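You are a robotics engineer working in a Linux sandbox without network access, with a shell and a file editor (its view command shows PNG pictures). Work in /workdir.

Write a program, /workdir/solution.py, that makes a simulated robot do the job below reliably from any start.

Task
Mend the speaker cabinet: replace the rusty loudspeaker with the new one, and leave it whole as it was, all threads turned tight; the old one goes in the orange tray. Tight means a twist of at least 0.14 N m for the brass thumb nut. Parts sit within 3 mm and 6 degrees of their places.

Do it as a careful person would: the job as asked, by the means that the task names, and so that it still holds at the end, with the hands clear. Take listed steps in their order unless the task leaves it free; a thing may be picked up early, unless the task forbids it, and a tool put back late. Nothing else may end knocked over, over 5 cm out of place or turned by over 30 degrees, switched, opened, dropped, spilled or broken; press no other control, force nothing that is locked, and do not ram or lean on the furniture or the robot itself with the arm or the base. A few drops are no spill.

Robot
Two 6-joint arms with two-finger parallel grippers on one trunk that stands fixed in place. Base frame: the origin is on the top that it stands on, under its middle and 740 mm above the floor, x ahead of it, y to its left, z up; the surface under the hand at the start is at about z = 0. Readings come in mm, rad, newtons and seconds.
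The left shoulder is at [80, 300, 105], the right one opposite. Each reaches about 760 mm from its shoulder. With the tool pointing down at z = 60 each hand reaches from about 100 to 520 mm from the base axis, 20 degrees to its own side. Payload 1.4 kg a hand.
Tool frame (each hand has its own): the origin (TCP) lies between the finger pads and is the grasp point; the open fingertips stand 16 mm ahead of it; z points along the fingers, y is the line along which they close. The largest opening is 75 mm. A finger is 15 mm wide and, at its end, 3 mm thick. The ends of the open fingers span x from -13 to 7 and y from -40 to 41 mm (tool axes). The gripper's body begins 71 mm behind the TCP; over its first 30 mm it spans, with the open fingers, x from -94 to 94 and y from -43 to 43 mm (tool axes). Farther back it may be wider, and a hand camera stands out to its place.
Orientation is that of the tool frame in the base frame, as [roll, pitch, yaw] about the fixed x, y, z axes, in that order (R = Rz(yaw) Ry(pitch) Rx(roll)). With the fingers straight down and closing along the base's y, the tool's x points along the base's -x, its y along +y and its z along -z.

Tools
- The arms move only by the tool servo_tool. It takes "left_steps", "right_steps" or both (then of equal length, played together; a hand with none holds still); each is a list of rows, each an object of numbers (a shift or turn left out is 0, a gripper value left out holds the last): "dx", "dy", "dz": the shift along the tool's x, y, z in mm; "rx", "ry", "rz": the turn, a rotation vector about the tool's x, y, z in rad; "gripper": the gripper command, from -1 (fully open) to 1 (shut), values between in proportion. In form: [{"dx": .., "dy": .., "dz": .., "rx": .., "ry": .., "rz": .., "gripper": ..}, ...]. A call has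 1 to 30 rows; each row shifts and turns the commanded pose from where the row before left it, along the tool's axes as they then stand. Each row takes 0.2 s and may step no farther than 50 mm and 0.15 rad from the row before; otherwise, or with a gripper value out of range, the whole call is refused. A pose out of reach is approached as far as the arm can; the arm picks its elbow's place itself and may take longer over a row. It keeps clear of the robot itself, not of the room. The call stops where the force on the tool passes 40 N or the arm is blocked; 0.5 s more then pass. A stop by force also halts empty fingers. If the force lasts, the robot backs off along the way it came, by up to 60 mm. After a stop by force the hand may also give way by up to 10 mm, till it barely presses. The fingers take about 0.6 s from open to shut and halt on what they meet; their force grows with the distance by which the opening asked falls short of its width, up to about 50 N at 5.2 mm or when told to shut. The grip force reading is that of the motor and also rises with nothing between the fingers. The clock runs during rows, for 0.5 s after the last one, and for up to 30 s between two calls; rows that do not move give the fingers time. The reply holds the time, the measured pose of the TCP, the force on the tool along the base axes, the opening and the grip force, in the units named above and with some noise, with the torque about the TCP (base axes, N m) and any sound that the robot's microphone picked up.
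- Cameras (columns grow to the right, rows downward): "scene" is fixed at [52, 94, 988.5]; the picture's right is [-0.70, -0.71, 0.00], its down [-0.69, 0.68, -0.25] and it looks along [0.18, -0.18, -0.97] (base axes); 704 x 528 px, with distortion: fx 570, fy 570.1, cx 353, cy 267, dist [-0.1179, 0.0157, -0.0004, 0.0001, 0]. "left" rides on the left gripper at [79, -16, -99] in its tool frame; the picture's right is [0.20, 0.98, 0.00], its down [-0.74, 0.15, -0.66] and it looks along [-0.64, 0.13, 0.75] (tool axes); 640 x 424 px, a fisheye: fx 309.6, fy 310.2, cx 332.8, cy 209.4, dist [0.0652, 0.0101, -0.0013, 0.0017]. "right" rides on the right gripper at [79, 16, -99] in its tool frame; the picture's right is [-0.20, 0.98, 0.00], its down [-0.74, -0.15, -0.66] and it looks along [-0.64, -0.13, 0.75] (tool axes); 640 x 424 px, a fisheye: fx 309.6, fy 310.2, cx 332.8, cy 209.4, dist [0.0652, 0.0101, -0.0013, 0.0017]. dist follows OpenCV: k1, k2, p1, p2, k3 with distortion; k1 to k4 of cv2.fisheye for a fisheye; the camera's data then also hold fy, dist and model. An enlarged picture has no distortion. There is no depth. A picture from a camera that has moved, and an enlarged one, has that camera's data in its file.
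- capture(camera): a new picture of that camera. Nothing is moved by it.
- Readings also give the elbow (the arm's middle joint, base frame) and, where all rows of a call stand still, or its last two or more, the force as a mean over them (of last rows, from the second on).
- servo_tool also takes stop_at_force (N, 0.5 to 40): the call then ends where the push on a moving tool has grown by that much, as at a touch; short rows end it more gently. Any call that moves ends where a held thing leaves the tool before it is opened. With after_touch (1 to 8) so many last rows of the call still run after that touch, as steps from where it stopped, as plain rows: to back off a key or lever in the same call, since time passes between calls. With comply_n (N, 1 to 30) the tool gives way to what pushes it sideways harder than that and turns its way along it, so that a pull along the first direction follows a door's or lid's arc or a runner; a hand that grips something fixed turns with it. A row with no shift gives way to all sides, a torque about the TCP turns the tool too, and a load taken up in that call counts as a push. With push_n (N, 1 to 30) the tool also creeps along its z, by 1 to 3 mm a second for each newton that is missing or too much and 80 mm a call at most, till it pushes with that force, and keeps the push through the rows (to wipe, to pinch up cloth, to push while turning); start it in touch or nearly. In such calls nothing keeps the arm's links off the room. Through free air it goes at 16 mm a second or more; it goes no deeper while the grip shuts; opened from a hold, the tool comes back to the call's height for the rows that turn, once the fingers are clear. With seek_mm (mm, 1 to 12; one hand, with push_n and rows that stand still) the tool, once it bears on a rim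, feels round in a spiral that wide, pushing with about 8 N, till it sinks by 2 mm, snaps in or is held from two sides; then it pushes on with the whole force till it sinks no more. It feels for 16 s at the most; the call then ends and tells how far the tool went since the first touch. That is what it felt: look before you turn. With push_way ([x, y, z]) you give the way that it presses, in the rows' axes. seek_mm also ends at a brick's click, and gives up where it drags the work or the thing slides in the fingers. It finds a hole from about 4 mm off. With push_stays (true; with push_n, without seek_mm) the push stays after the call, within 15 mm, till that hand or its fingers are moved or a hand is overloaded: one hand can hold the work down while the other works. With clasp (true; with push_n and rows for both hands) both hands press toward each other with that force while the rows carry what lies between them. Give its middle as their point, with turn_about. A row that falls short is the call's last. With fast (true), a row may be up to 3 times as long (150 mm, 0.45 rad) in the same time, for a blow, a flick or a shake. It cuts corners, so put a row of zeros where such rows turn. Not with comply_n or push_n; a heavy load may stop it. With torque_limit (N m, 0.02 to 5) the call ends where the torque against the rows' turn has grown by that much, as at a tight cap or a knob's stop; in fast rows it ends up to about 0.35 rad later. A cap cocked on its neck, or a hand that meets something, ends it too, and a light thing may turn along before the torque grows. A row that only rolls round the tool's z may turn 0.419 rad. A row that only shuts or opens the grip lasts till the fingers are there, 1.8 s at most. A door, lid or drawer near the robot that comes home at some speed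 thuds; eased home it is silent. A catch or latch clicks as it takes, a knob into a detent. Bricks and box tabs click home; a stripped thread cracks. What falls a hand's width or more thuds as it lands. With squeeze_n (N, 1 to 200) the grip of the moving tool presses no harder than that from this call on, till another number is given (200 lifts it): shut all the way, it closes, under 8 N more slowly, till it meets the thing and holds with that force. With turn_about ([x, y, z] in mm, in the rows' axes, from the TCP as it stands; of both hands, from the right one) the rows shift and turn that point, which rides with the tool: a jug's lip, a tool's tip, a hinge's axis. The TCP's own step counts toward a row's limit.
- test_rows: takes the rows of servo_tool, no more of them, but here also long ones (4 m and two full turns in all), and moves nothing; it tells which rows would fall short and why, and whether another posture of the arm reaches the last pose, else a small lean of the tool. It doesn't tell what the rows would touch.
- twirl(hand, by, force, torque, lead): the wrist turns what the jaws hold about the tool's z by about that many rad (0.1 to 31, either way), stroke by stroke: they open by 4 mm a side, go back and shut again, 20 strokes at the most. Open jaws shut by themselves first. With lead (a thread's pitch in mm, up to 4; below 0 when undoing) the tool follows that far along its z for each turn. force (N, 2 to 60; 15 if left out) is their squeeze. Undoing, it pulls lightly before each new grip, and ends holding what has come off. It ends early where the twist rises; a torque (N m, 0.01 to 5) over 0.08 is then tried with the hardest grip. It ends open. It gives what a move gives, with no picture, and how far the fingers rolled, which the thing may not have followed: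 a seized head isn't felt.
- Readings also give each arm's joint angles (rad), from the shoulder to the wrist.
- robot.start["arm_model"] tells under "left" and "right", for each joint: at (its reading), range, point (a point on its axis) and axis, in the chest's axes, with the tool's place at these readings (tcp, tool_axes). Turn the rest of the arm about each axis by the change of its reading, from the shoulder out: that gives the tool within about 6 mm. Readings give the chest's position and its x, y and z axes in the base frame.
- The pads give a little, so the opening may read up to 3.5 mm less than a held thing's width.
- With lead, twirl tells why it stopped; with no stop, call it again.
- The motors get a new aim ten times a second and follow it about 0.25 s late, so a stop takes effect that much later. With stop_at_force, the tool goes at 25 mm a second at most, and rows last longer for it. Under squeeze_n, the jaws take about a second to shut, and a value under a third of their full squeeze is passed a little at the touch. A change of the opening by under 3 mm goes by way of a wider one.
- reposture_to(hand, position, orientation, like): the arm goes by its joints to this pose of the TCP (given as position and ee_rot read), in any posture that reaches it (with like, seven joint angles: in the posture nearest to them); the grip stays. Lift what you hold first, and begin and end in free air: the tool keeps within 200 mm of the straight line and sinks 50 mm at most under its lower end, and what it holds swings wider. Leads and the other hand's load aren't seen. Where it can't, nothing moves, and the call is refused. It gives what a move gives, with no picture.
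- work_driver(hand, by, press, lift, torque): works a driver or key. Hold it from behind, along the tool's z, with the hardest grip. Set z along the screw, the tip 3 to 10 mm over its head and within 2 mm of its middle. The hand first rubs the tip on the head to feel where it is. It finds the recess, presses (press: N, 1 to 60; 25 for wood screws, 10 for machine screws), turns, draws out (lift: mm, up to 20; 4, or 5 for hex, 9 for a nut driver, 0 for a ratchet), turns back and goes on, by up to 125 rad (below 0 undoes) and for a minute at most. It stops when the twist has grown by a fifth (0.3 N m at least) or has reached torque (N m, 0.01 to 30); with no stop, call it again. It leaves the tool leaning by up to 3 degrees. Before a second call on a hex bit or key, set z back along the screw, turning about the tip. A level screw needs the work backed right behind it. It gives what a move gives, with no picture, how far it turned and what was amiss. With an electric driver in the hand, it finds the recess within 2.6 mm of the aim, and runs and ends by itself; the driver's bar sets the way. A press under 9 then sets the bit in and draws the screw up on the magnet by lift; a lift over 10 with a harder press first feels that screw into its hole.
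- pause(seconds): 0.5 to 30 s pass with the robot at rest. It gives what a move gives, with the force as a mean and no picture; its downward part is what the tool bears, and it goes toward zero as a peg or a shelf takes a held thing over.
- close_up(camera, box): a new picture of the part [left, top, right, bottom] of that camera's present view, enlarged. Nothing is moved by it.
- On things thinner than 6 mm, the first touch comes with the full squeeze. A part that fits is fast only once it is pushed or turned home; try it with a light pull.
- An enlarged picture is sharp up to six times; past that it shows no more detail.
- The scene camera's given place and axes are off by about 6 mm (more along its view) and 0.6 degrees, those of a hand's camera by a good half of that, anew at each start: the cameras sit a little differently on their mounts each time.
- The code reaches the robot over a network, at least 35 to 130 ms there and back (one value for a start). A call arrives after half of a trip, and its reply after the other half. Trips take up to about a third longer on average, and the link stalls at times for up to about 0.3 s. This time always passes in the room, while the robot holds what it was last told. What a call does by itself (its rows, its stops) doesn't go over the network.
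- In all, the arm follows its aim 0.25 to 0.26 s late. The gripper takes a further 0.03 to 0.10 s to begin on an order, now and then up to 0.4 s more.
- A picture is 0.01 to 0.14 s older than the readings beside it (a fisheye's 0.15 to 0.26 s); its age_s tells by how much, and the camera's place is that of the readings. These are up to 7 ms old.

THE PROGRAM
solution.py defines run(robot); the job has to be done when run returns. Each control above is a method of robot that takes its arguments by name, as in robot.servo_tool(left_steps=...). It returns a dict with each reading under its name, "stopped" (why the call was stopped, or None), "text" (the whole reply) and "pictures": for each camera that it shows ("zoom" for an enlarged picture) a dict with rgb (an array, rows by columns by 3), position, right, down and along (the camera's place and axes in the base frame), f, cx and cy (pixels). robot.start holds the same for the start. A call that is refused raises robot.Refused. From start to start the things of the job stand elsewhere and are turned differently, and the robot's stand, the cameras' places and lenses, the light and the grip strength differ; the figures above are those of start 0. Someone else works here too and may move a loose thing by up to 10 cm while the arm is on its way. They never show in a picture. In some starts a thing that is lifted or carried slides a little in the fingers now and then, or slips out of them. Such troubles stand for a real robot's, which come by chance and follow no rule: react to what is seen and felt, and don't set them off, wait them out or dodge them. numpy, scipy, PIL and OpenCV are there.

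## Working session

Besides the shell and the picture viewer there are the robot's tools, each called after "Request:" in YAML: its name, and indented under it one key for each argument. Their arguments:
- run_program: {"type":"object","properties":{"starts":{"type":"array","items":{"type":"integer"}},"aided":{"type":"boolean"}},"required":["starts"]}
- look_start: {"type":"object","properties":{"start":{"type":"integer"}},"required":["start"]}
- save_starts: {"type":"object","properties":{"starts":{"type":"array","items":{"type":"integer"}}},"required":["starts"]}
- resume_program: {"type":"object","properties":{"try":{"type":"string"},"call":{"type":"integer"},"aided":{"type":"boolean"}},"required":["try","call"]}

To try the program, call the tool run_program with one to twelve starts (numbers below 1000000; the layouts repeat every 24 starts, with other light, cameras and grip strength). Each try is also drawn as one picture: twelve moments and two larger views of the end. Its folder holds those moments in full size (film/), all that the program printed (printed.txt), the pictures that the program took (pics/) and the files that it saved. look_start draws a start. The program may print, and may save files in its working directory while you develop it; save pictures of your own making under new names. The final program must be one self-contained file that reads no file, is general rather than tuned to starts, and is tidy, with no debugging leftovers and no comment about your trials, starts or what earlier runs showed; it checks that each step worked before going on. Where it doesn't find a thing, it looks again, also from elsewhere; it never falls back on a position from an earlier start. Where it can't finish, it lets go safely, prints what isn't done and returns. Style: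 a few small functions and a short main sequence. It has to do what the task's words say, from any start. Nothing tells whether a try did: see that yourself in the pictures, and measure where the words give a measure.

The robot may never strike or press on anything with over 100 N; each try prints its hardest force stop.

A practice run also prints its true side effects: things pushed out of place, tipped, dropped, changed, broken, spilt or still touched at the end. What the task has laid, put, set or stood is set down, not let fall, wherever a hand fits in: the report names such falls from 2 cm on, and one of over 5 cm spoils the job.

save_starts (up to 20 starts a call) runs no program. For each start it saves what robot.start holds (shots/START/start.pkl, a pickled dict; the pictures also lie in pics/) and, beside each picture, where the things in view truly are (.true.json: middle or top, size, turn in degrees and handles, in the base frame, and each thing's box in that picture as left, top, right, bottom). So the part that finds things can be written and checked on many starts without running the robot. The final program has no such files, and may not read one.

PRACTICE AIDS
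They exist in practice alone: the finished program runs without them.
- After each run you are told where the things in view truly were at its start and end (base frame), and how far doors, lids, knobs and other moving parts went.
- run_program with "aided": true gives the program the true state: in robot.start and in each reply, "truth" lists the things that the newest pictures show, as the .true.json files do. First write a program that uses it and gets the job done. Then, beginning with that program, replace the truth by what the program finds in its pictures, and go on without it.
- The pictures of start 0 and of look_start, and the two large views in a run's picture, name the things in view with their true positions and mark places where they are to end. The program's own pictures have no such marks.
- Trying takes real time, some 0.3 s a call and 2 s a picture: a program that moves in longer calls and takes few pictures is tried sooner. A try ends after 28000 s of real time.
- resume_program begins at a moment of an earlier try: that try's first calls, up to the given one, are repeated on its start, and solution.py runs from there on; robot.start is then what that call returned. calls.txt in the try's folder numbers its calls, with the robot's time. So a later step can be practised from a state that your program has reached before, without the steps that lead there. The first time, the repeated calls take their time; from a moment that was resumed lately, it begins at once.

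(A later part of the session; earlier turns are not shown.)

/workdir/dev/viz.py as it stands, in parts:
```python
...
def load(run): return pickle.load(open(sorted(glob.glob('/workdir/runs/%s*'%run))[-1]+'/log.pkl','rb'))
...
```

```bash
cd /workdir; ls; ls dev runs; cat dev/core.py
```

```text
__pycache__
dev
pics
runs
shots
solution.py
start0
v
dev:
S.pkl
core.py
dbg.py
e1.py
e2.py
fing.npy
fit0.py
lib0.py
mk
show.py
t1.py
t2.py
t3.py
t4.py
t5.py
t6.py
t7.py
t8.py
t9.py
viz.py

runs:
003_start4
004_start0
005_start21
005_start23
005_start3
006_start3
007_start3
008_start3
009_start3
import cv2
import numpy as np
from scipy.ndimage import gaussian_filter1d
from scipy.optimize import least_squares
from scipy.spatial.transform import Rotation

UP = np.array([0.0, 0.0, 1.0])
TIP = 14.5
MOUNT_AXES = [[-0.20265, -0.73818, -0.64344], [0.97925, -0.15268, -0.13326], [0.00013, -0.6571, 0.7538]]
MOUNT_PLACE = [79.0, 16.0, -99.4]
BRIGHT, RED, BRASS, BLUE, EITHER = range(5)


class Trouble(Exception):
    pass


# ---------------------------------------------------------------- poses

def pose(place=(0, 0, 0), turn=(0, 0, 0)):
    T = np.eye(4)
    turn = np.asarray(turn, float)
    T[:3, :3] = cv2.Rodrigues(turn)[0] if turn.ndim == 1 else Rotation.from_matrix(turn).as_matrix()
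    T[:3, 3] = place
    return T


def inverse(T):
    out = np.eye(4)
    out[:3, :3] = T[:3, :3].T
    out[:3, 3] = -T[:3, :3].T @ T[:3, 3]
    return out


def apply(T, points):
    return np.asarray(points) @ T[:3, :3].T + T[:3, 3]


def turn_of(T):
    return Rotation.from_matrix(T[:3, :3]).as_rotvec()


def yaw_of(T):
    return np.arctan2(T[1, 0], T[0, 0])


def gap(A, B):
    """Shift and turn, in the outer axes, that take pose A to pose B."""
    return np.r_[B[:3, 3] - A[:3, 3], turn_of(B @ inverse(A))]


def flat(place, yaw=0.0):
    return pose(place, yaw * UP)


def hanging(place, yaw=0.0, lean=0.0):
    """Hand pose with the fingers down; at yaw 0 the camera is on the robot's side."""
    return flat(place, yaw) @ pose(turn=(0, np.pi - lean, 0))


def raised(T, height):
    return pose(height * UP) @ T


def between(A, B, stride):
    """Evenly spaced poses on the straight way from A to B."""
    way = gap(A, B)
    count = int(np.ceil(max(np.linalg.norm(way[:3]) / stride, np.linalg.norm(way[3:]) / 0.135, 1)))
    return [pose(A[:3, 3] + s * way[:3], s * way[3:]) @ pose(turn=A[:3, :3]) for s in np.arange(1, count + 1) / count]


def wrap(angle, period=2 * np.pi):
    return (angle + period / 2) % period - period / 2


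# ---------------------------------------------------------------- outlines
# An outline has one row per sample: point, tangent, and the colour channel that rises to the tangent's left.

def line(a, b, channel, n):
    a, b = np.array(a, float), np.array(b, float)
    share = (np.arange(n)[:, None] + 0.5) / n
    return np.c_[a + (b - a) * share, np.tile((b - a) / np.linalg.norm(b - a), (n, 1)), np.full(n, channel)]


def circle(centre, radius, channel, n, sense=1):
    angle = (np.arange(n) + 0.5) * 2 * np.pi / n
    out = np.c_[np.cos(angle), np.sin(angle), 0 * angle]
    return np.c_[centre + radius * out, sense * np.cross(UP, out), np.full(n, channel)]


def drum(eye, centre, radius, bottom, top, channel, n, sense=1):
    """Silhouette of an upright cylinder."""
    rows = circle((*centre, top), radius, channel, n, sense)
    rows[(rows[:, :2] - centre) @ (eye[:2] - centre) > radius ** 2, 2] = bottom
    return rows


def cabinet_outline(eye):
    parts = [drum(eye, (0, 0), 51.57, 12.1, 16.7, BRIGHT, 72, -1)]
    for out, far, half in (((1, 0, 0), 105, 75), ((0, 1, 0), 75, 105), ((-1, 0, 0), 105, 75), ((0, -1, 0), 75, 105)):
        out = np.array(out, float)
        along, side = np.cross(UP, out), eye @ out

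        def rounded(axis, radius):
            sight = np.array([axis - side, 30.64 - eye[2]])
            sight *= radius / np.linalg.norm(sight)
            return (axis - sight[1]) * out + (30.64 + sight[0]) * UP

        if side < far:
            mid = rounded(far - 1.36, 1.36)
            parts.append(line(mid - along * (half - 4), mid + along * (half - 4), RED, half // 2))
        mid = (far - 7.95) * out + 12.1 * UP if side < far - 8 else rounded(far - 6.59, -1.36)
        parts.append(line(mid - along * (half - 16), mid + along * (half - 16), BRIGHT, half // 4))
    label = [(-90, -63.55, 12.1), (-20, -63.55, 12.1), (-20, -54.5, 12.1), (-90, -54.5, 12.1)]
    parts += [line(label[i], label[(i + 1) % 4], BRIGHT, (14, 3)[i % 2]) for i in range(4) if i or eye[1] > -75]
    return np.vstack(parts)


def finger_outline(eye):
    edges = [((5.35, -37.5, 14.5), (-3.85, -37.5, 14.5)), ((-5.68, -37.52, 14.02), (-24.35, -38.19, -4.59)),
             ((7.11, -43.34, -7.65), (5.68, -41.05, 13.93)), ((7.98, -46.41, -20.9), (7.74, -45.21, -17.27)),
             ((-3.19, 37.5, 14.32), (5.59, 37.5, 14.48)), ((-25.36, 38.25, -6.11), (-5.32, 37.52, 14.12)),
             ((5.7, 41.05, 13.64), (7.28, 44.25, -10.18)), ((7.56, 45.01, -14.53), (7.83, 46.42, -18.56))]
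    return np.vstack([line(a, b, BRIGHT, 14) for a, b in edges])


def hand_hulls(opening):
    """Convex pieces, in the hand's frame, that cover the fingers and the gripper's body."""
    hulls = [[(x, y, -60) for x in (14, -95) for y in np.linspace(-70, 70, 8)]]
    for side in (-1, 1):
        tip = [(x, y, TIP + 1) for x in (6.5, -5) for y in (-0.6, 4.4)]
        waist = [(x, y, -12) for x in (8.5, -31) for y in (-0.6, 8)]
        root = [(x, y, -60) for x in (12, -60) for y in (-0.6, 30)]
        hulls += [[(x, side * (y + opening / 2), z) for x, y, z in part] for part in (tip + waist, waist + root)]
    return hulls


# ---------------------------------------------------------------- pictures

def project(pic, points):
    x, y, z = np.moveaxis(points, -1, 0)
    if pic.get("model") == "fisheye":
        r = np.hypot(x, y) + 1e-9
        angle = np.arctan2(r, z)
        scale = angle * np.polyval([*pic["dist"][::-1], 1], angle ** 2) / r
    else:
        scale = 1 / np.maximum(z, 1.0)
        if "dist" in pic:
            k = pic["dist"]
            scale = scale * np.polyval([k[4], k[1], k[0], 1], np.minimum((x * x + y * y) * scale ** 2, 1.0))
    return np.stack([pic["cx"] + pic["f"] * x * scale, pic["cy"] + pic.get("fy", pic["f"]) * y * scale], -1)


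def sample(image, pixels):
    pixels = pixels.astype(np.float32)
    return cv2.remap(image, pixels[..., 0], pixels[..., 1], cv2.INTER_LINEAR)


class View:
    """A picture, its camera's pose, and a mask of what isn't hidden."""

    def __init__(self, pic, camera):
        self.pic, self.camera = pic, camera
        red, green, blue = np.moveaxis(pic["rgb"].astype(np.float32), -1, 0)
        brass = 150 * (red + green - 2 * blue) / (red + green + 16)
        self.channels = np.dstack([(red + green + blue) / 3, 2 * (red - green), brass, blue - red])
        self.clear = np.zeros(red.shape, np.uint8)
        self.clear[4:-4, 4:-4] = 1

    def pixels(self, points, frame=np.eye(4)):
        return project(self.pic, apply(inverse(self.camera) @ frame, points))

    def hide(self, frame, hulls):
        for hull in hulls:
            corners = np.clip(self.pixels(np.array(hull, float), frame), -5000, 5000)
            cv2.fillConvexPoly(self.clear, cv2.convexHull(np.int32(corners)), 0)
        return self

    def edges(self, frame, outline, reach):
        """For each sample: the best edge within `reach` pixels, its normal, its weight, and whether it is in view."""
        at = self.pixels(outline[:, :3], frame)
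        along = self.pixels(outline[:, :3] + 0.1 * outline[:, 3:6], frame) - at
        along /= np.linalg.norm(along, axis=1, keepdims=True) + 1e-12
        normal = along[:, ::-1] * (1, -1)
        step = 1.0 if reach > 5 else 0.5
        offsets = np.arange(-reach - 2, reach + 2.1, step)
        grid = at[:, None] + offsets[:, None] * normal[:, None]
        values = sum(sample(self.channels, grid + k * along[:, None]) for k in range(-2, 3)) / 5
        rows, channel = np.arange(len(at)), outline[:, 6:].astype(int)
        slope = gaussian_filter1d(values[rows, :, channel[:, 0] % EITHER], (0.8 if reach < 8 else 1.3) / step, order=1) / step
        slope = np.where(channel == EITHER, abs(slope), slope)
        contrast = slope / np.where(channel == BRASS, 70, gaussian_filter1d(values[..., BRIGHT], 2 / step) + 15)
        peak = (slope >= np.roll(slope, -1, 1)) & (slope > np.roll(slope, 1, 1)) & (abs(offsets) <= reach)
        peak &= sample(self.clear, grid) > 0
        merit = np.where(peak, (np.minimum(contrast, 0.12) + 0.1 * contrast) * np.exp(-0.5 * (offsets / reach) ** 2), -1)
        best = np.clip(merit.argmax(1), 1, len(offsets) - 2)
        a, b, c = (slope[rows, best + k] for k in (-1, 0, 1))
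        offset = offsets[best] + step * np.clip(0.5 * (a - c) / np.minimum(a - 2 * b + c, -1e-6), -1, 1)
        shown = sample(self.clear, at[:, None])[:, 0] > 0
        weight = shown * peak[rows, best] * np.clip((contrast[rows, best] - 0.02) / 0.04, 0, 1)
        return at + offset[:, None] * normal, normal, weight, shown


def fit(views, guess, outline, doubt, reach):
    """Fit a thing's outline to the edges in the views. `doubt` is the guess's spread along and about its axes.

    Returns the pose and the share of the visible outline that lies on an edge."""
    x, prior = np.zeros(6), np.diag(1 / np.square(doubt))

    def placed(x):
        return guess @ pose(x[:3], x[3:])

    def misses(x):
        frame = placed(x)
        return np.concatenate([((v.pixels(o[:, :3], frame) - e[0]) * e[1]).sum(1) for v, o, e in zip(views, shapes, found)])

    for span in [s for s in (40, 28, 20, 14, 9, 6, 4, 3, 3) if s <= reach]:
        shapes = [outline(apply(inverse(placed(x)), v.camera[:3, 3])) for v in views]
        found = [v.edges(placed(x), o, span) for v, o in zip(views, shapes)]
        weight, shown = (np.concatenate([e[k] for e in found]) for k in (2, 3))
        miss = misses(x)
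        slope = np.stack([(misses(x + d) - miss) * 1e4 for d in np.eye(6) * 1e-4], 1)
        for tolerance in (0.6, 0.35, 0.25, 0.2):
            w = weight / (1 + (miss / (span * tolerance)) ** 2) ** 2 / (0.3 * span) ** 2
            change = -np.linalg.solve(slope.T @ (slope * w[:, None]) + prior, slope.T @ (w * miss) + prior @ x)
            x, miss = x + change, miss + slope @ change
    return placed(x), (weight * (abs(miss) < 1.2)).sum() / max(shown.sum(), 0.35 * len(shown))


def search(views, guess, outline, doubt, reach, spread):
    """The best fit from a small grid of starting places."""
    starts = [guess @ pose((x, y, 0)) for x in (0, -spread, spread) for y in (0, -spread, spread)]
    return max((fit(views, start, outline, doubt, reach) for start in starts), key=lambda result: result[1])


# ---------------------------------------------------------------- the arm

class Arm:
    """The right arm, moved by where its fingers truly are rather than where they are read."""

    def __init__(self, robot):
        self.robot, self.reply = robot, robot.start
        model = robot.start["arm_model"]["right"]
        self.used = [i for i, axis in enumerate(model["axis"]) if any(axis)]
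        chest = np.array(robot.start["chest position"])
        self.axes = np.array(model["axis"])[self.used]
        self.axes /= np.linalg.norm(self.axes, axis=1, keepdims=True)
        self.pivots = np.array(model["point"])[self.used] + chest
        self.home, self.limits = np.array(model["at"])[self.used], np.array(model["range"])[self.used]
        self.home_tool = pose(model["tcp"] + chest, np.transpose(model["tool_axes"]))
        self.errors = np.zeros(20)
        self.mount = pose(MOUNT_PLACE, MOUNT_AXES)

    def chain(self, joints):
        frames = [np.eye(4)]
        for axis, pivot, angle in zip(self.axes, self.pivots, joints - self.home):
            frames.append(frames[-1] @ pose(pivot, axis * angle) @ pose(-pivot))
        return frames[1:]

    def read_at(self, joints):
        return self.chain(joints)[-1] @ self.home_tool

    def true_at(self, joints, errors=None):
        """The hand's pose with joint offsets, sag, and small errors of base and tool."""
        e = self.errors if errors is None else errors
        sag = np.r_[0, e[18:20] * (np.sin(joints[1]) - 0.3, np.sin(joints[1] + joints[2]) - 1), 0, 0, 0]
        return pose(e[6:9], e[9:12]) @ self.read_at(joints + e[:6] + sag) @ pose(e[12:15], e[15:18])

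    def solve(self, target, model, joints=None):
        """Joint angles at which `model` gives the target, or None."""
        if joints is None:
            out = target[:2, 3] - self.pivots[0, :2]
            bearing = np.arctan2(out[1], out[0])
            joints = np.array([bearing, 0.3, 1.6, 1.25, 1.57, wrap(bearing + np.pi - yaw_of(target))])
        for _ in range(25):
            here = model(joints)
            miss = gap(here, target)
            if abs(miss * (1, 1, 1, 300, 300, 300)).max() < 0.01:
                return joints
            frames = self.chain(joints)
            axes = np.array([f[:3, :3] @ a for f, a in zip(frames, self.axes)])
            arms = here[:3, 3] - np.array([apply(f, p) for f, p in zip(frames, self.pivots)])
            change = np.linalg.lstsq(np.c_[np.cross(axes, arms), axes].T, miss, rcond=None)[0]
            joints = joints + change / max(1, abs(change).max() / 0.4)
        return None

    def slack(self, target):
        """How far, in rad, the joints stay from their ends at this pose."""
        joints = self.solve(target, self.true_at)
        return -1.0 if joints is None else min((joints - self.limits[:, 0]).min(), (self.limits[:, 1] - joints).min())

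    def joints(self):
        turn = Rotation.from_euler("xyz", self.reply["right_ee_rot"]).as_matrix()
        coarse = np.array(self.reply["right_joint angles"])[self.used]
        fine = self.solve(pose(self.reply["right_position"], turn), self.read_at, coarse)
        return coarse if fine is None else fine

    def hand(self):
        return self.true_at(self.joints())

    def opening(self):
        return self.reply["right_gripper_width"]

    def call(self, rows, **options):
        self.reply = self.robot.servo_tool(right_steps=rows, **options)
        return self.reply["stopped"]

    def follow(self, poses, **options):
        """Go through the poses, one a row; returns why the move was stopped, if it was."""
        joints, rows = self.joints(), []
        last = self.read_at(joints)
        for target in poses:
            joints = self.solve(target, self.true_at, joints)
            if joints is None:
                raise Trouble("a pose is out of reach")
            step = inverse(last) @ self.read_at(joints)
            rows.append(dict(zip(("dx", "dy", "dz", "rx", "ry", "rz"), map(float, np.r_[step[:3, 3], turn_of(step)]))))
            last = last @ step
        for first in range(0, len(rows), 30):
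            if self.call(rows[first:first + 30], **options):
                break
        return self.reply["stopped"]

    def move(self, target, stride=25.0, **options):
        return self.follow(between(self.hand(), target, stride), **options)

    def settle(self, target, within=0.5, stride=25.0):
        for _ in range(5):
            if self.move(target, stride):
                raise Trouble("the arm was stopped: %s" % self.reply["stopped"])
            if abs(gap(self.hand(), target) * (1, 1, 1, 60, 60, 60)).max() < within:
                break

    def grip(self, opening, **options):
        self.call([{"gripper": float(np.clip(1 - opening / 37.5, -1, 1))}, {}], **options)

    def picture(self, box=None):
        if box is None:
            return self.robot.capture(camera="right")["pictures"]["right"]
        return self.robot.close_up(camera="right", box=[int(v) for v in box])["pictures"]["zoom"]

    def view(self, box=None):
        hand = self.hand()
        return View(self.picture(box), hand @ self.mount).hide(hand, hand_hulls(self.opening()))

    def calibrate(self, sightings, cabinet):
        """Fit the arm's errors to (joints, hand pose in the cabinet's frame) pairs; returns the cabinet's pose."""
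        doubt = np.r_[0.01, 0.015, 0.02, 0.04, 0.04, 0.05, [30] * 3, [0.008] * 3, [1.5] * 3, [0.007] * 3, 0.02, 0.02]

        def misses(x):
            frame = flat((x[20], x[21], 0), x[22])
            seen = [gap(self.true_at(q, x[:20]), frame @ hand) / np.r_[[0.5] * 3, [0.0025] * 3] for q, hand in sightings]
            anchor = gap(self.true_at(self.home, x[:20]), self.home_tool)[:3] / 5
            return np.r_[np.concatenate(seen), x[:20] / doubt, anchor]

        start = np.r_[self.errors, cabinet[:2, 3], yaw_of(cabinet)]
        x = least_squares(misses, start, x_scale=np.r_[doubt, 5, 5, 0.05], loss="soft_l1", f_scale=2, max_nfev=25).x
        self.errors = x[:20]
        return flat((x[20], x[21], 0), x[22])


def nut_outline(eye):
    top = circle((0, 0, 13), 10.75, EITHER, 48)
    return np.vstack([drum(eye, (0, 0), 10.75, 4, 13, BRASS, 96), top[top[:, :2] @ eye[:2] > 350], circle((0, 0, 13), 2.8, EITHER, 24)])
```

```bash
cd /workdir; cat dev/dbg.py; echo ------; cat dev/e2.py; echo ------; cat dev/viz.py; echo -----; cat dev/show.py; cat dev/mk
```

```text
import pickle
np.set_printoptions(precision=2, suppress=True, linewidth=200)
LOG = []
def brief(arm, tag=''):
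    r = arm.reply
    extra = [l for l in r['text'].split('\n') if not l.startswith(('left', 'right_', 'chest', 't:', 'right joints allow'))]
    print(tag, 't', r['t'], 'F', r['right_force'], 'M', r['right_moment'], 'w', r['right_gripper_width'], r['right_grasp_force'], r['stopped'], extra)
def keep(name, view, arm, **k):
    LOG.append(dict(name=name, pic=view.pic, camera=view.camera, hand=arm.hand(), opening=arm.opening(), mount=arm.mount, errors=arm.errors, t=arm.reply['t'], **k))
    pickle.dump(LOG, open('log.pkl', 'wb'))
def dev_survey(arm):
    T = {t['name']: t for t in arm.robot.start['truth']}
    c = T['speaker cabinet']; cab = flat((*c['centre'][:2], 0), np.radians(c['yaw']))
    pics = []
    x, y = cab[:2, 3]
    for dx, dy, z, yaw, lean in [(-50, -60, 160, -.3, .1), (-60, 40, 165, 0.2, .25), (-10, 50, 115, .7, 0), (0, -20, 115, 1.5, 0), (0, 0, 115, -.7, 0), (0, -50, 115, 0, 0)]:
        arm.move(hanging((x + dx, y + dy, z), yaw, lean)); arm.call([{}])
        pics.append((arm.joints(), arm.picture(), arm.picture([220, 120, 460, 300]) if len(pics) < 2 else None))
    hand, s = search([View(p, arm.mount) for _, p, _ in pics], np.eye(4), finger_outline, [4, 4, 4, .004, .004, .004], 14, 4)
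    hand, s2 = fit([View(z, arm.mount) for _, _, z in pics if z], hand, finger_outline, [2, 2, 2, .002, .002, .002], 6)
    arm.mount = inverse(hand) @ arm.mount
    print('mount', arm.mount[:3, 3] - MOUNT_PLACE, np.degrees(turn_of(hand)), s, s2)
    S = []
    for q, p, _ in pics:
        h = arm.true_at(q); v = View(p, h @ arm.mount).hide(h, hand_hulls(75))
        f, s = search([v], cab, cabinet_outline, [15, 15, 15, .06, .06, .08], 28, 10)
        if s > .55: S.append((q, inverse(f) @ h))
        print(round(s, 2), end=' ')
    cab = arm.calibrate(S, cab)
    print('errors', np.degrees(arm.errors[:6]), arm.errors[6:9], arm.errors[12:15], cab[:2, 3], np.std([gap(arm.true_at(q), cab @ h) for q, h in S], 0) * [1, 1, 1, 57, 57, 57])
    return cab
def see_cab(arm, cab, name='cab'):
    v = arm.view(); f, s = fit([v], cab, cabinet_outline, [5, 5, 5, .02, .02, .03], 14)
    keep(name, v, arm, cab=f)
    print(name, 'score', round(s, 2), 'moved', gap(cab, f) * [1, 1, 1, 57, 57, 57], 'hand in cab', (inverse(f) @ arm.hand())[:3, 3], 'tilt', np.degrees((inverse(f) @ arm.hand())[:2, 2]))
    return f
def truth(arm, *names):
    return [(t['name'][:9], t['centre'], t['yaw'], t['tilt']) for t in arm.robot.capture(camera='scene')['truth'] if any(n in t['name'] for n in names)]

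def resumed(robot, run, t=None):
    import glob
    d = sorted(glob.glob('/workdir/runs/%s*' % run))[-1]
    s0 = pickle.load(open('/workdir/shots/%d/start.pkl' % (int(d.split('start')[-1]) % 24), 'rb'))
    st = dict(robot.start)
    class R:
        def __getattr__(self, n): return getattr(robot, n)
    r = R(); r.start = {**s0, **st, 'arm_model': s0['arm_model'], 'chest position': s0['chest position']}
    arm = Arm(r)
    arm.reply = robot.pause(seconds=.5)
    L = [l for l in pickle.load(open(d + '/log.pkl', 'rb')) if 'cab' in l and l['t'] <= arm.reply['t']]
    arm.mount, arm.errors = L[-1]['mount'], L[-1]['errors']
    return arm, L[-1]['cab']
------
BOX = [240, 90, 440, 290]
def run(robot):
    arm, cab = resumed(robot, '008')
    def held():
        v = arm.view(BOX); f, s = fit([v], arm.hand() @ pose((0, 0, 16.5), (0, np.pi, 0)), nut_outline, [3, .3, 3, .003, .05, .001], 20)
        keep('z', v, arm); return inverse(arm.hand()) @ f, s
    def look():
        nonlocal cab
        v = arm.view(); cab, s = fit([v], cab, cabinet_outline, [5, 5, 5, .02, .02, .03], 9); keep('cab', v, arm, cab=cab)
        return (inverse(cab) @ arm.hand() @ G)[:3, 3] - (-60, 0, 0)
    G, s = held(); print(G[:3, 3], np.degrees(G[:2, 2]), s)
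    def at(x, y, z, yaw=0):
        T = cab @ hanging((-60 + x, y, z), np.pi / 2 + yaw); return T @ pose(-G[:3, 3])
    for off in (0, 1, -1.6, 2.3, -3):
        for i in range(7):
            arm.move(at(off * .6, off * .8, 73.5)); p = look()
            if np.hypot(p[0] - off * .6, p[1] - off * .8) < .35 and abs(p[2] - 73.5) < 1: break
        print('off', off, 'iters', i + 1, p)
        for z in (69, 65, 61):
            arm.move(raised(arm.hand(), -4), 2); print('    ', look(), arm.reply['right_force'])
        G2, s = held(); print('    held', G2[:3, 3], np.degrees(G2[:2, 2]), s); G = G2
        arm.move(raised(arm.hand(), 13))
    print(truth(arm, 'nut', 'cab'))
------
from core import *
import pickle,glob
np.set_printoptions(precision=2,suppress=True,linewidth=200)
def load(run): return pickle.load(open(sorted(glob.glob('/workdir/runs/%s*'%run))[-1]+'/log.pkl','rb'))
def view_of(l): return View(l['pic'],l['camera']).hide(l['hand'],hand_hulls(l['opening']))
def draw(v,f,outline,im=None,s=1,reach=4):
    if im is None:
        im=v.pic['rgb'][:,:,::-1].copy();im[v.clear==0]=im[v.clear==0]*.7+[40,0,0]
        im=cv2.resize(im,None,fx=s,fy=s)
    o=outline(apply(inverse(f),v.camera[:3,3]));q,n,w,sh=v.edges(f,o,reach);at=v.pixels(o[:,:3],f);m=((at-q)*n).sum(1)
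    for u,a,b,c in zip(at,w,m,sh):
        if abs(u).max()<3000: cv2.circle(im,tuple(np.int32(((u+.5)*s-.5)*8)),9,(255,0,0) if not c else (0,255,0) if a>.3 and abs(b)<1.2 else (0,0,255),-1,cv2.LINE_AA,3)
    return im
def sheet(ims,n=3,W=640):
    ims=[cv2.resize(i,None,fx=W/i.shape[1],fy=W/i.shape[1],interpolation=cv2.INTER_AREA) for i in ims]
    h=max(i.shape[0] for i in ims);ims=[np.pad(i,((0,h-i.shape[0]),(0,W-i.shape[1]),(0,0))) for i in ims];n=min(n,len(ims));ims+=[ims[0]*0]*(-len(ims)%n)
    cv2.imwrite('/workdir/v/b.png',np.vstack([np.hstack(ims[k:k+n]) for k in range(0,len(ims),n)]))
-----
import sys,pickle,cv2,numpy as np,glob
d=sorted(glob.glob('/workdir/runs/'+sys.argv[1]+'*'))[-1]
L=pickle.load(open(d+'/log.pkl','rb'))
print(' '.join(f"{i}:{l['name']}" for i,l in enumerate(L)))
idx=[int(a) for a in sys.argv[2].split(',')] if len(sys.argv)>2 else range(len(L))
W=int(sys.argv[3]) if len(sys.argv)>3 else 480
ims=[]
for i in idx:
    im=L[i]['pic']['rgb'][:,:,::-1];s=W/im.shape[1];im=cv2.resize(im,None,fx=s,fy=s,interpolation=cv2.INTER_AREA)
    cv2.putText(im,f"{i} {L[i]['name']}",(5,18),0,.6,(255,255,0),1);ims.append(im)
n=min(len(ims),max(1,1920//W));h=max(i.shape[0] for i in ims)
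ims=[np.pad(i,((0,h-i.shape[0]),(0,W-i.shape[1]),(0,0))) for i in ims]
ims+=[ims[0]*0]*(-len(ims)%n)
cv2.imwrite('/workdir/v/b.png',np.vstack([np.hstack(ims[k:k+n]) for k in range(0,len(ims),n)]))
#!/bin/bash
cd /workdir/dev; cat "$@" > ../solution.py; python3 -m py_compile ../solution.py
```

View /workdir/start0/pics/000_scene.png

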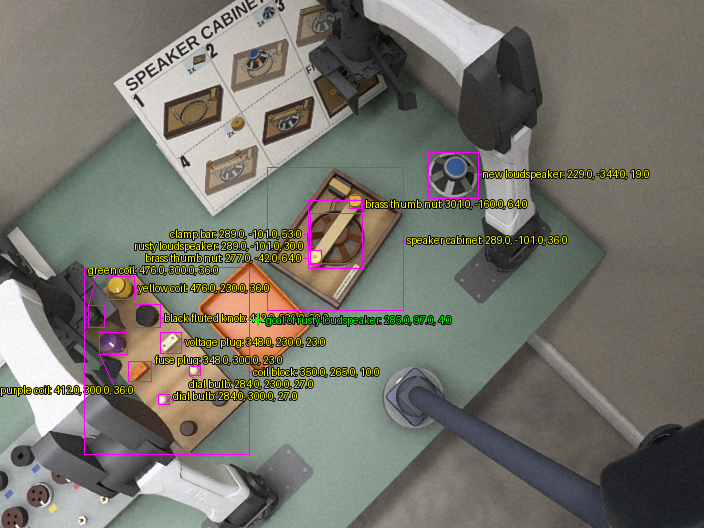

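```bash
cd /workdir; ls shots/0 shots/0/pics runs/009_start3 runs/009_start3/* | head -60; cat shots/0/pics/*scene*.true.json | head -c 3000; echo; python3 - <<'E'
import pickle
s=pickle.load(open('/workdir/shots/0/start.pkl','rb'))
print(s.keys()); print({k:(v if k!='rgb' else v.shape) for k,v in s['pictures']['scene'].items()}); print(s['text'][:3000])
E
```

```text
runs/009_start3/calls.txt
runs/009_start3/film.png
runs/009_start3/log.pkl
runs/009_start3/printed.txt
runs/009_start3/solution.py

runs/009_start3:
calls.txt
film
film.png
log.pkl
pics
printed.txt
solution.py

runs/009_start3/film:
00_0s.png
01_16s.png
02_41s.png
03_60s.png
04_77s.png
05_102s.png
06_120s.png
07_157s.png
08_194s.png
09_231s.png
10_276s.png
11_296s.png

runs/009_start3/pics:
154_scene.json
154_scene.png
156_zoom.json
156_zoom.png
158_right.json
158_right.png
160_right.json
160_right.png
162_right.json
162_right.png
164_right.json
164_right.png
166_right.json
166_right.png
167_zoom.json
167_zoom.png
170_right.json
170_right.png
172_right.json
172_right.png
174_right.json
174_right.png
176_right.json
176_right.png
179_right.json
179_right.png
181_right.json
181_right.png
182_zoom.json
182_zoom.png
{"time_s": 0.0, "things": [{"name": "speaker cabinet", "centre": [289.0, -101.0, 36.0], "size": [210.0, 150.0, 71.0], "yaw": -78.0, "tilt": 0, "foot_top_z": [0.0, 71.0], "box": [267, 167, 403, 310]}, {"name": "new loudspeaker", "centre": [229.0, -344.0, 19.0], "size": [92.0, 92.0, 38.0], "yaw": 179.0, "tilt": 0, "foot_top_z": [0.0, 38.0], "box": [428, 152, 478, 198]}, {"name": "clamp bar", "centre": [289.0, -101.0, 53.0], "size": [142.0, 20.0, 9.0], "yaw": -78.0, "tilt": 0, "foot_top_z": [49.0, 58.0], "box": [308, 200, 362, 268]}, {"name": "brass thumb nut", "centre": [277.0, -42.0, 64.0], "size": [22.0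, 22.0, 13.0], "yaw": -78.0, "tilt": 0, "foot_top_z": [58.0, 71.0], "box": [308, 250, 321, 264]}, {"name": "brass thumb nut", "centre": [301.0, -160.0, 64.0], "size": [22.0, 22.0, 13.0], "yaw": -78.0, "tilt": 0, "foot_top_z": [58.0, 71.0], "box": [349, 195, 361, 208]}, {"name": "rusty loudspeaker", "centre": [289.0, -101.0, 30.0], "size": [92.0, 92.0, 38.0], "yaw": -78.0, "tilt": 0, "foot_top_z": [11.0, 49.0], "box": [310, 213, 362, 263]}, {"name": "orange tray", "top": [285.0, 97.0, 4.0], "size": [120.0, 150.0], "yaw": -90.0}, {"name": "purple coil", "centre": [412.0, 300.0, 36.0], "size": [31.0, 31.0, 61.0], "yaw": -80.0, "tilt": 0, "foot_top_z": [5.0, 66.0], "box": [99, 332, 127, 354]}, {"name": "fuse plug", "centre": [348.0, 300.0, 23.0], "size": [32.0, 16.0, 35.0], "yaw": -90.0, "tilt": 0, "foot_top_z": [5.0, 40.0], "box": [128, 361, 151, 381]}, {"name": "green coil", "centre": [476.0, 300.0, 36.0], "size": [31.0, 31.0, 61.0], "yaw": -65.0, "tilt": 0, "foot_top_z": [5.0, 66.0], "box": [88, 305, 104, 327]}, {"name": "black fluted knob", "centre": [412.0, 230.0, 30.0], "size": [38.0, 38.0, 19.0], "yaw": -90.0, "tilt": 0, "foot_top_z": [20.0, 39.0], "box": [135, 304, 160, 327]}, {"name": "voltage plug", "centre": [348.0, 230.0, 23.0], "size": [32.0, 16.0, 35.0], "yaw": -90.0, "tilt": 0, "foot_top_z": [5.0, 40.0], "box": [160, 332, 181, 353]}, {"name": "coil block", "centre": [350.0, 265.0, 10.0], "size": [130.0, 316.0, 20.0], "yaw": -90.0, "tilt": 0, "foot_top_z": [0.0, 20.0], "box": [84, 267, 249, 454]}, {"name": "yellow coil", "centre": [476.0, 230.0, 36.0], "size": [31.0, 31.0, 61.0], "yaw": -110.0, "tilt": 0, "foot_top_z": [5.0, 66.0], "box": [107, 276, 134, 299]}, {"name": "dial bulb", "centre": [284.0, 300.0, 27.0], "size": [15.0, 15.0, 32.0], "yaw": -90.0, "tilt":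 0, "foot_top_z": [11.0, 43.0], "box": [158, 394, 169, 404]}, {"name": "dial bulb", "centre": [284.0, 230.0, 27.0], "size": [15.0, 15.0, 32.0], "yaw": -90.0, "tilt": 0, "foot_top_z": [11.0, 43.0], "box": [189, 366, 200, 375]}]}
dict_keys(['stopped', 'text', 't', 'left_position', 'left_ee_rot', 'left_force', 'left_moment', 'left_gripper_width', 'left_grasp_force', 'left_joint angles', 'left_elbow', 'right_position', 'right_ee_rot', 'right_force', 'right_moment', 'right_gripper_width', 'right_grasp_force', 'right_joint angles', 'right_elbow', 'chest position', 'chest axes', 'pictures', 'arm_model'])
{'position': array([ 52. ,  94. , 988.5]), 'right': array([-0.7037, -0.7105,  0.    ]), 'down': array([-0.6877,  0.6812, -0.2511]), 'along': array([ 0.1784, -0.1767, -0.9679]), 'f': 570.0, 'cx': 353.0, 'cy': 267.0, 'fy': 570.1, 'dist': array([-1.179e-01,  1.570e-02, -4.000e-04,  1.000e-04,  0.000e+00]), 'model': 'radial', 'age_s': 0.017, 'rgb': (528, 704, 3)}
t: 0.0
left_position: [399.2, 297.0, 118.8]
left_ee_rot: [-3.136, 0.007, -3.138]
left_force: [-0.5, -0.5, 0.3]
left_moment: [0.03, -0.04, -0.03]
left_gripper_width: 74.9
left_grasp_force: 0.1
left_joint angles: [0.005, 0.429, 0.0, 1.325, 1.381, 1.566, 0.007]
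left_elbow: [190.1, 298.9, 345.1]
right_position: [398.5, -297.8, 131.0]
right_ee_rot: [3.135, 0.003, -3.131]
right_force: [-0.2, 0.5, -0.3]
right_moment: [0.03, -0.03, 0.03]
right_gripper_width: 74.9
right_grasp_force: 0.0
right_joint angles: [0.003, 0.433, 0.0, 1.271, 1.435, 1.564, -0.007]
right_elbow: [190.9, -299.8, 344.9]
chest position: [-0.1, 0.3, 105.1]
chest axes: [[1.0, 0.0, 0.0], [0.0, 1.0, 0.0], [0.0, 0.0, 1.0]]
```

```bash
cd /workdir; for r in runs/00*; do echo $r $(ls $r/pics/*.png | wc -l) $(ls $r | tr '\n' ' '); done; python3 dev/show.py 008 0,1,2,3,4,5 640; python3 - <<'E'
import pickle,glob
for d in sorted(glob.glob('/workdir/runs/*')):
    try: L=pickle.load(open(d+'/log.pkl','rb')); print(d,[l['name'] for l in L][:40])
    except Exception as e: print(d,e)
E
```

```text
runs/003_start4 11 cab.png calls.txt film film.png new.png pics printed.txt s1.png s2.png s3.png sheet.png solution.py
runs/004_start0 28 calls.txt film film.png log.pkl pics printed.txt solution.py
runs/005_start21 19 calls.txt film film.png log.pkl pics printed.txt solution.py
runs/005_start23 19 calls.txt film film.png log.pkl pics printed.txt solution.py
runs/005_start3 19 calls.txt film film.png log.pkl pics printed.txt solution.py
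runs/006_start3 19 calls.txt film film.png log.pkl pics printed.txt solution.py
runs/007_start3 63 calls.txt film film.png log.pkl pics printed.txt solution.py
runs/008_start3 35 calls.txt film film.png log.pkl pics printed.txt solution.py
runs/009_start3 45 calls.txt film film.png log.pkl pics printed.txt solution.py
0:cab 1:cab 2:cab 3:cab 4:  5:z 6:  7:z 8:  9:z 10:  11:z 12:cab 13:z 14:cab 15:z 16:cab 17:z
/workdir/runs/003_start4 [Errno 2] No such file or directory: '/workdir/runs/003_start4/log.pkl'
/workdir/runs/004_start0 tuple indices must be integers or slices, not str
/workdir/runs/005_start21 tuple indices must be integers or slices, not str
/workdir/runs/005_start23 tuple indices must be integers or slices, not str
/workdir/runs/005_start3 tuple indices must be integers or slices, not str
/workdir/runs/006_start3 ['cab', 'cab', 'cab', 'cab', 'z', 'cab', 'z']
/workdir/runs/007_start3 ['cab', 'cab', 'cab', 'cab', 'z', ' ', 'z', ' ', 'z', ' ', 'z', ' ', 'z', ' ', 'z', ' ', 'z', ' ', 'z', ' ', 'z', ' ', 'z', ' ', 'z', ' ', 'z', ' ', 'z', ' ', 'z', ' ', 'z', ' ', 'z', ' ']
/workdir/runs/008_start3 ['cab', 'cab', 'cab', 'cab', ' ', 'z', ' ', 'z', ' ', 'z', ' ', 'z', 'cab', 'z', 'cab', 'z', 'cab', 'z']
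/workdir/runs/009_start3 ['z', 'cab', 'cab', 'cab', 'cab', 'cab', 'z', 'cab', 'cab', 'cab', 'cab', 'cab', 'cab', 'z', 'cab', 'cab', 'cab', 'cab', 'cab', 'cab', 'cab', 'z', 'cab', 'cab', 'cab', 'cab', 'cab', 'cab', 'cab', 'cab', 'cab', 'cab', 'z', 'cab', 'cab', 'cab', 'cab', 'cab', 'cab', 'cab']
```

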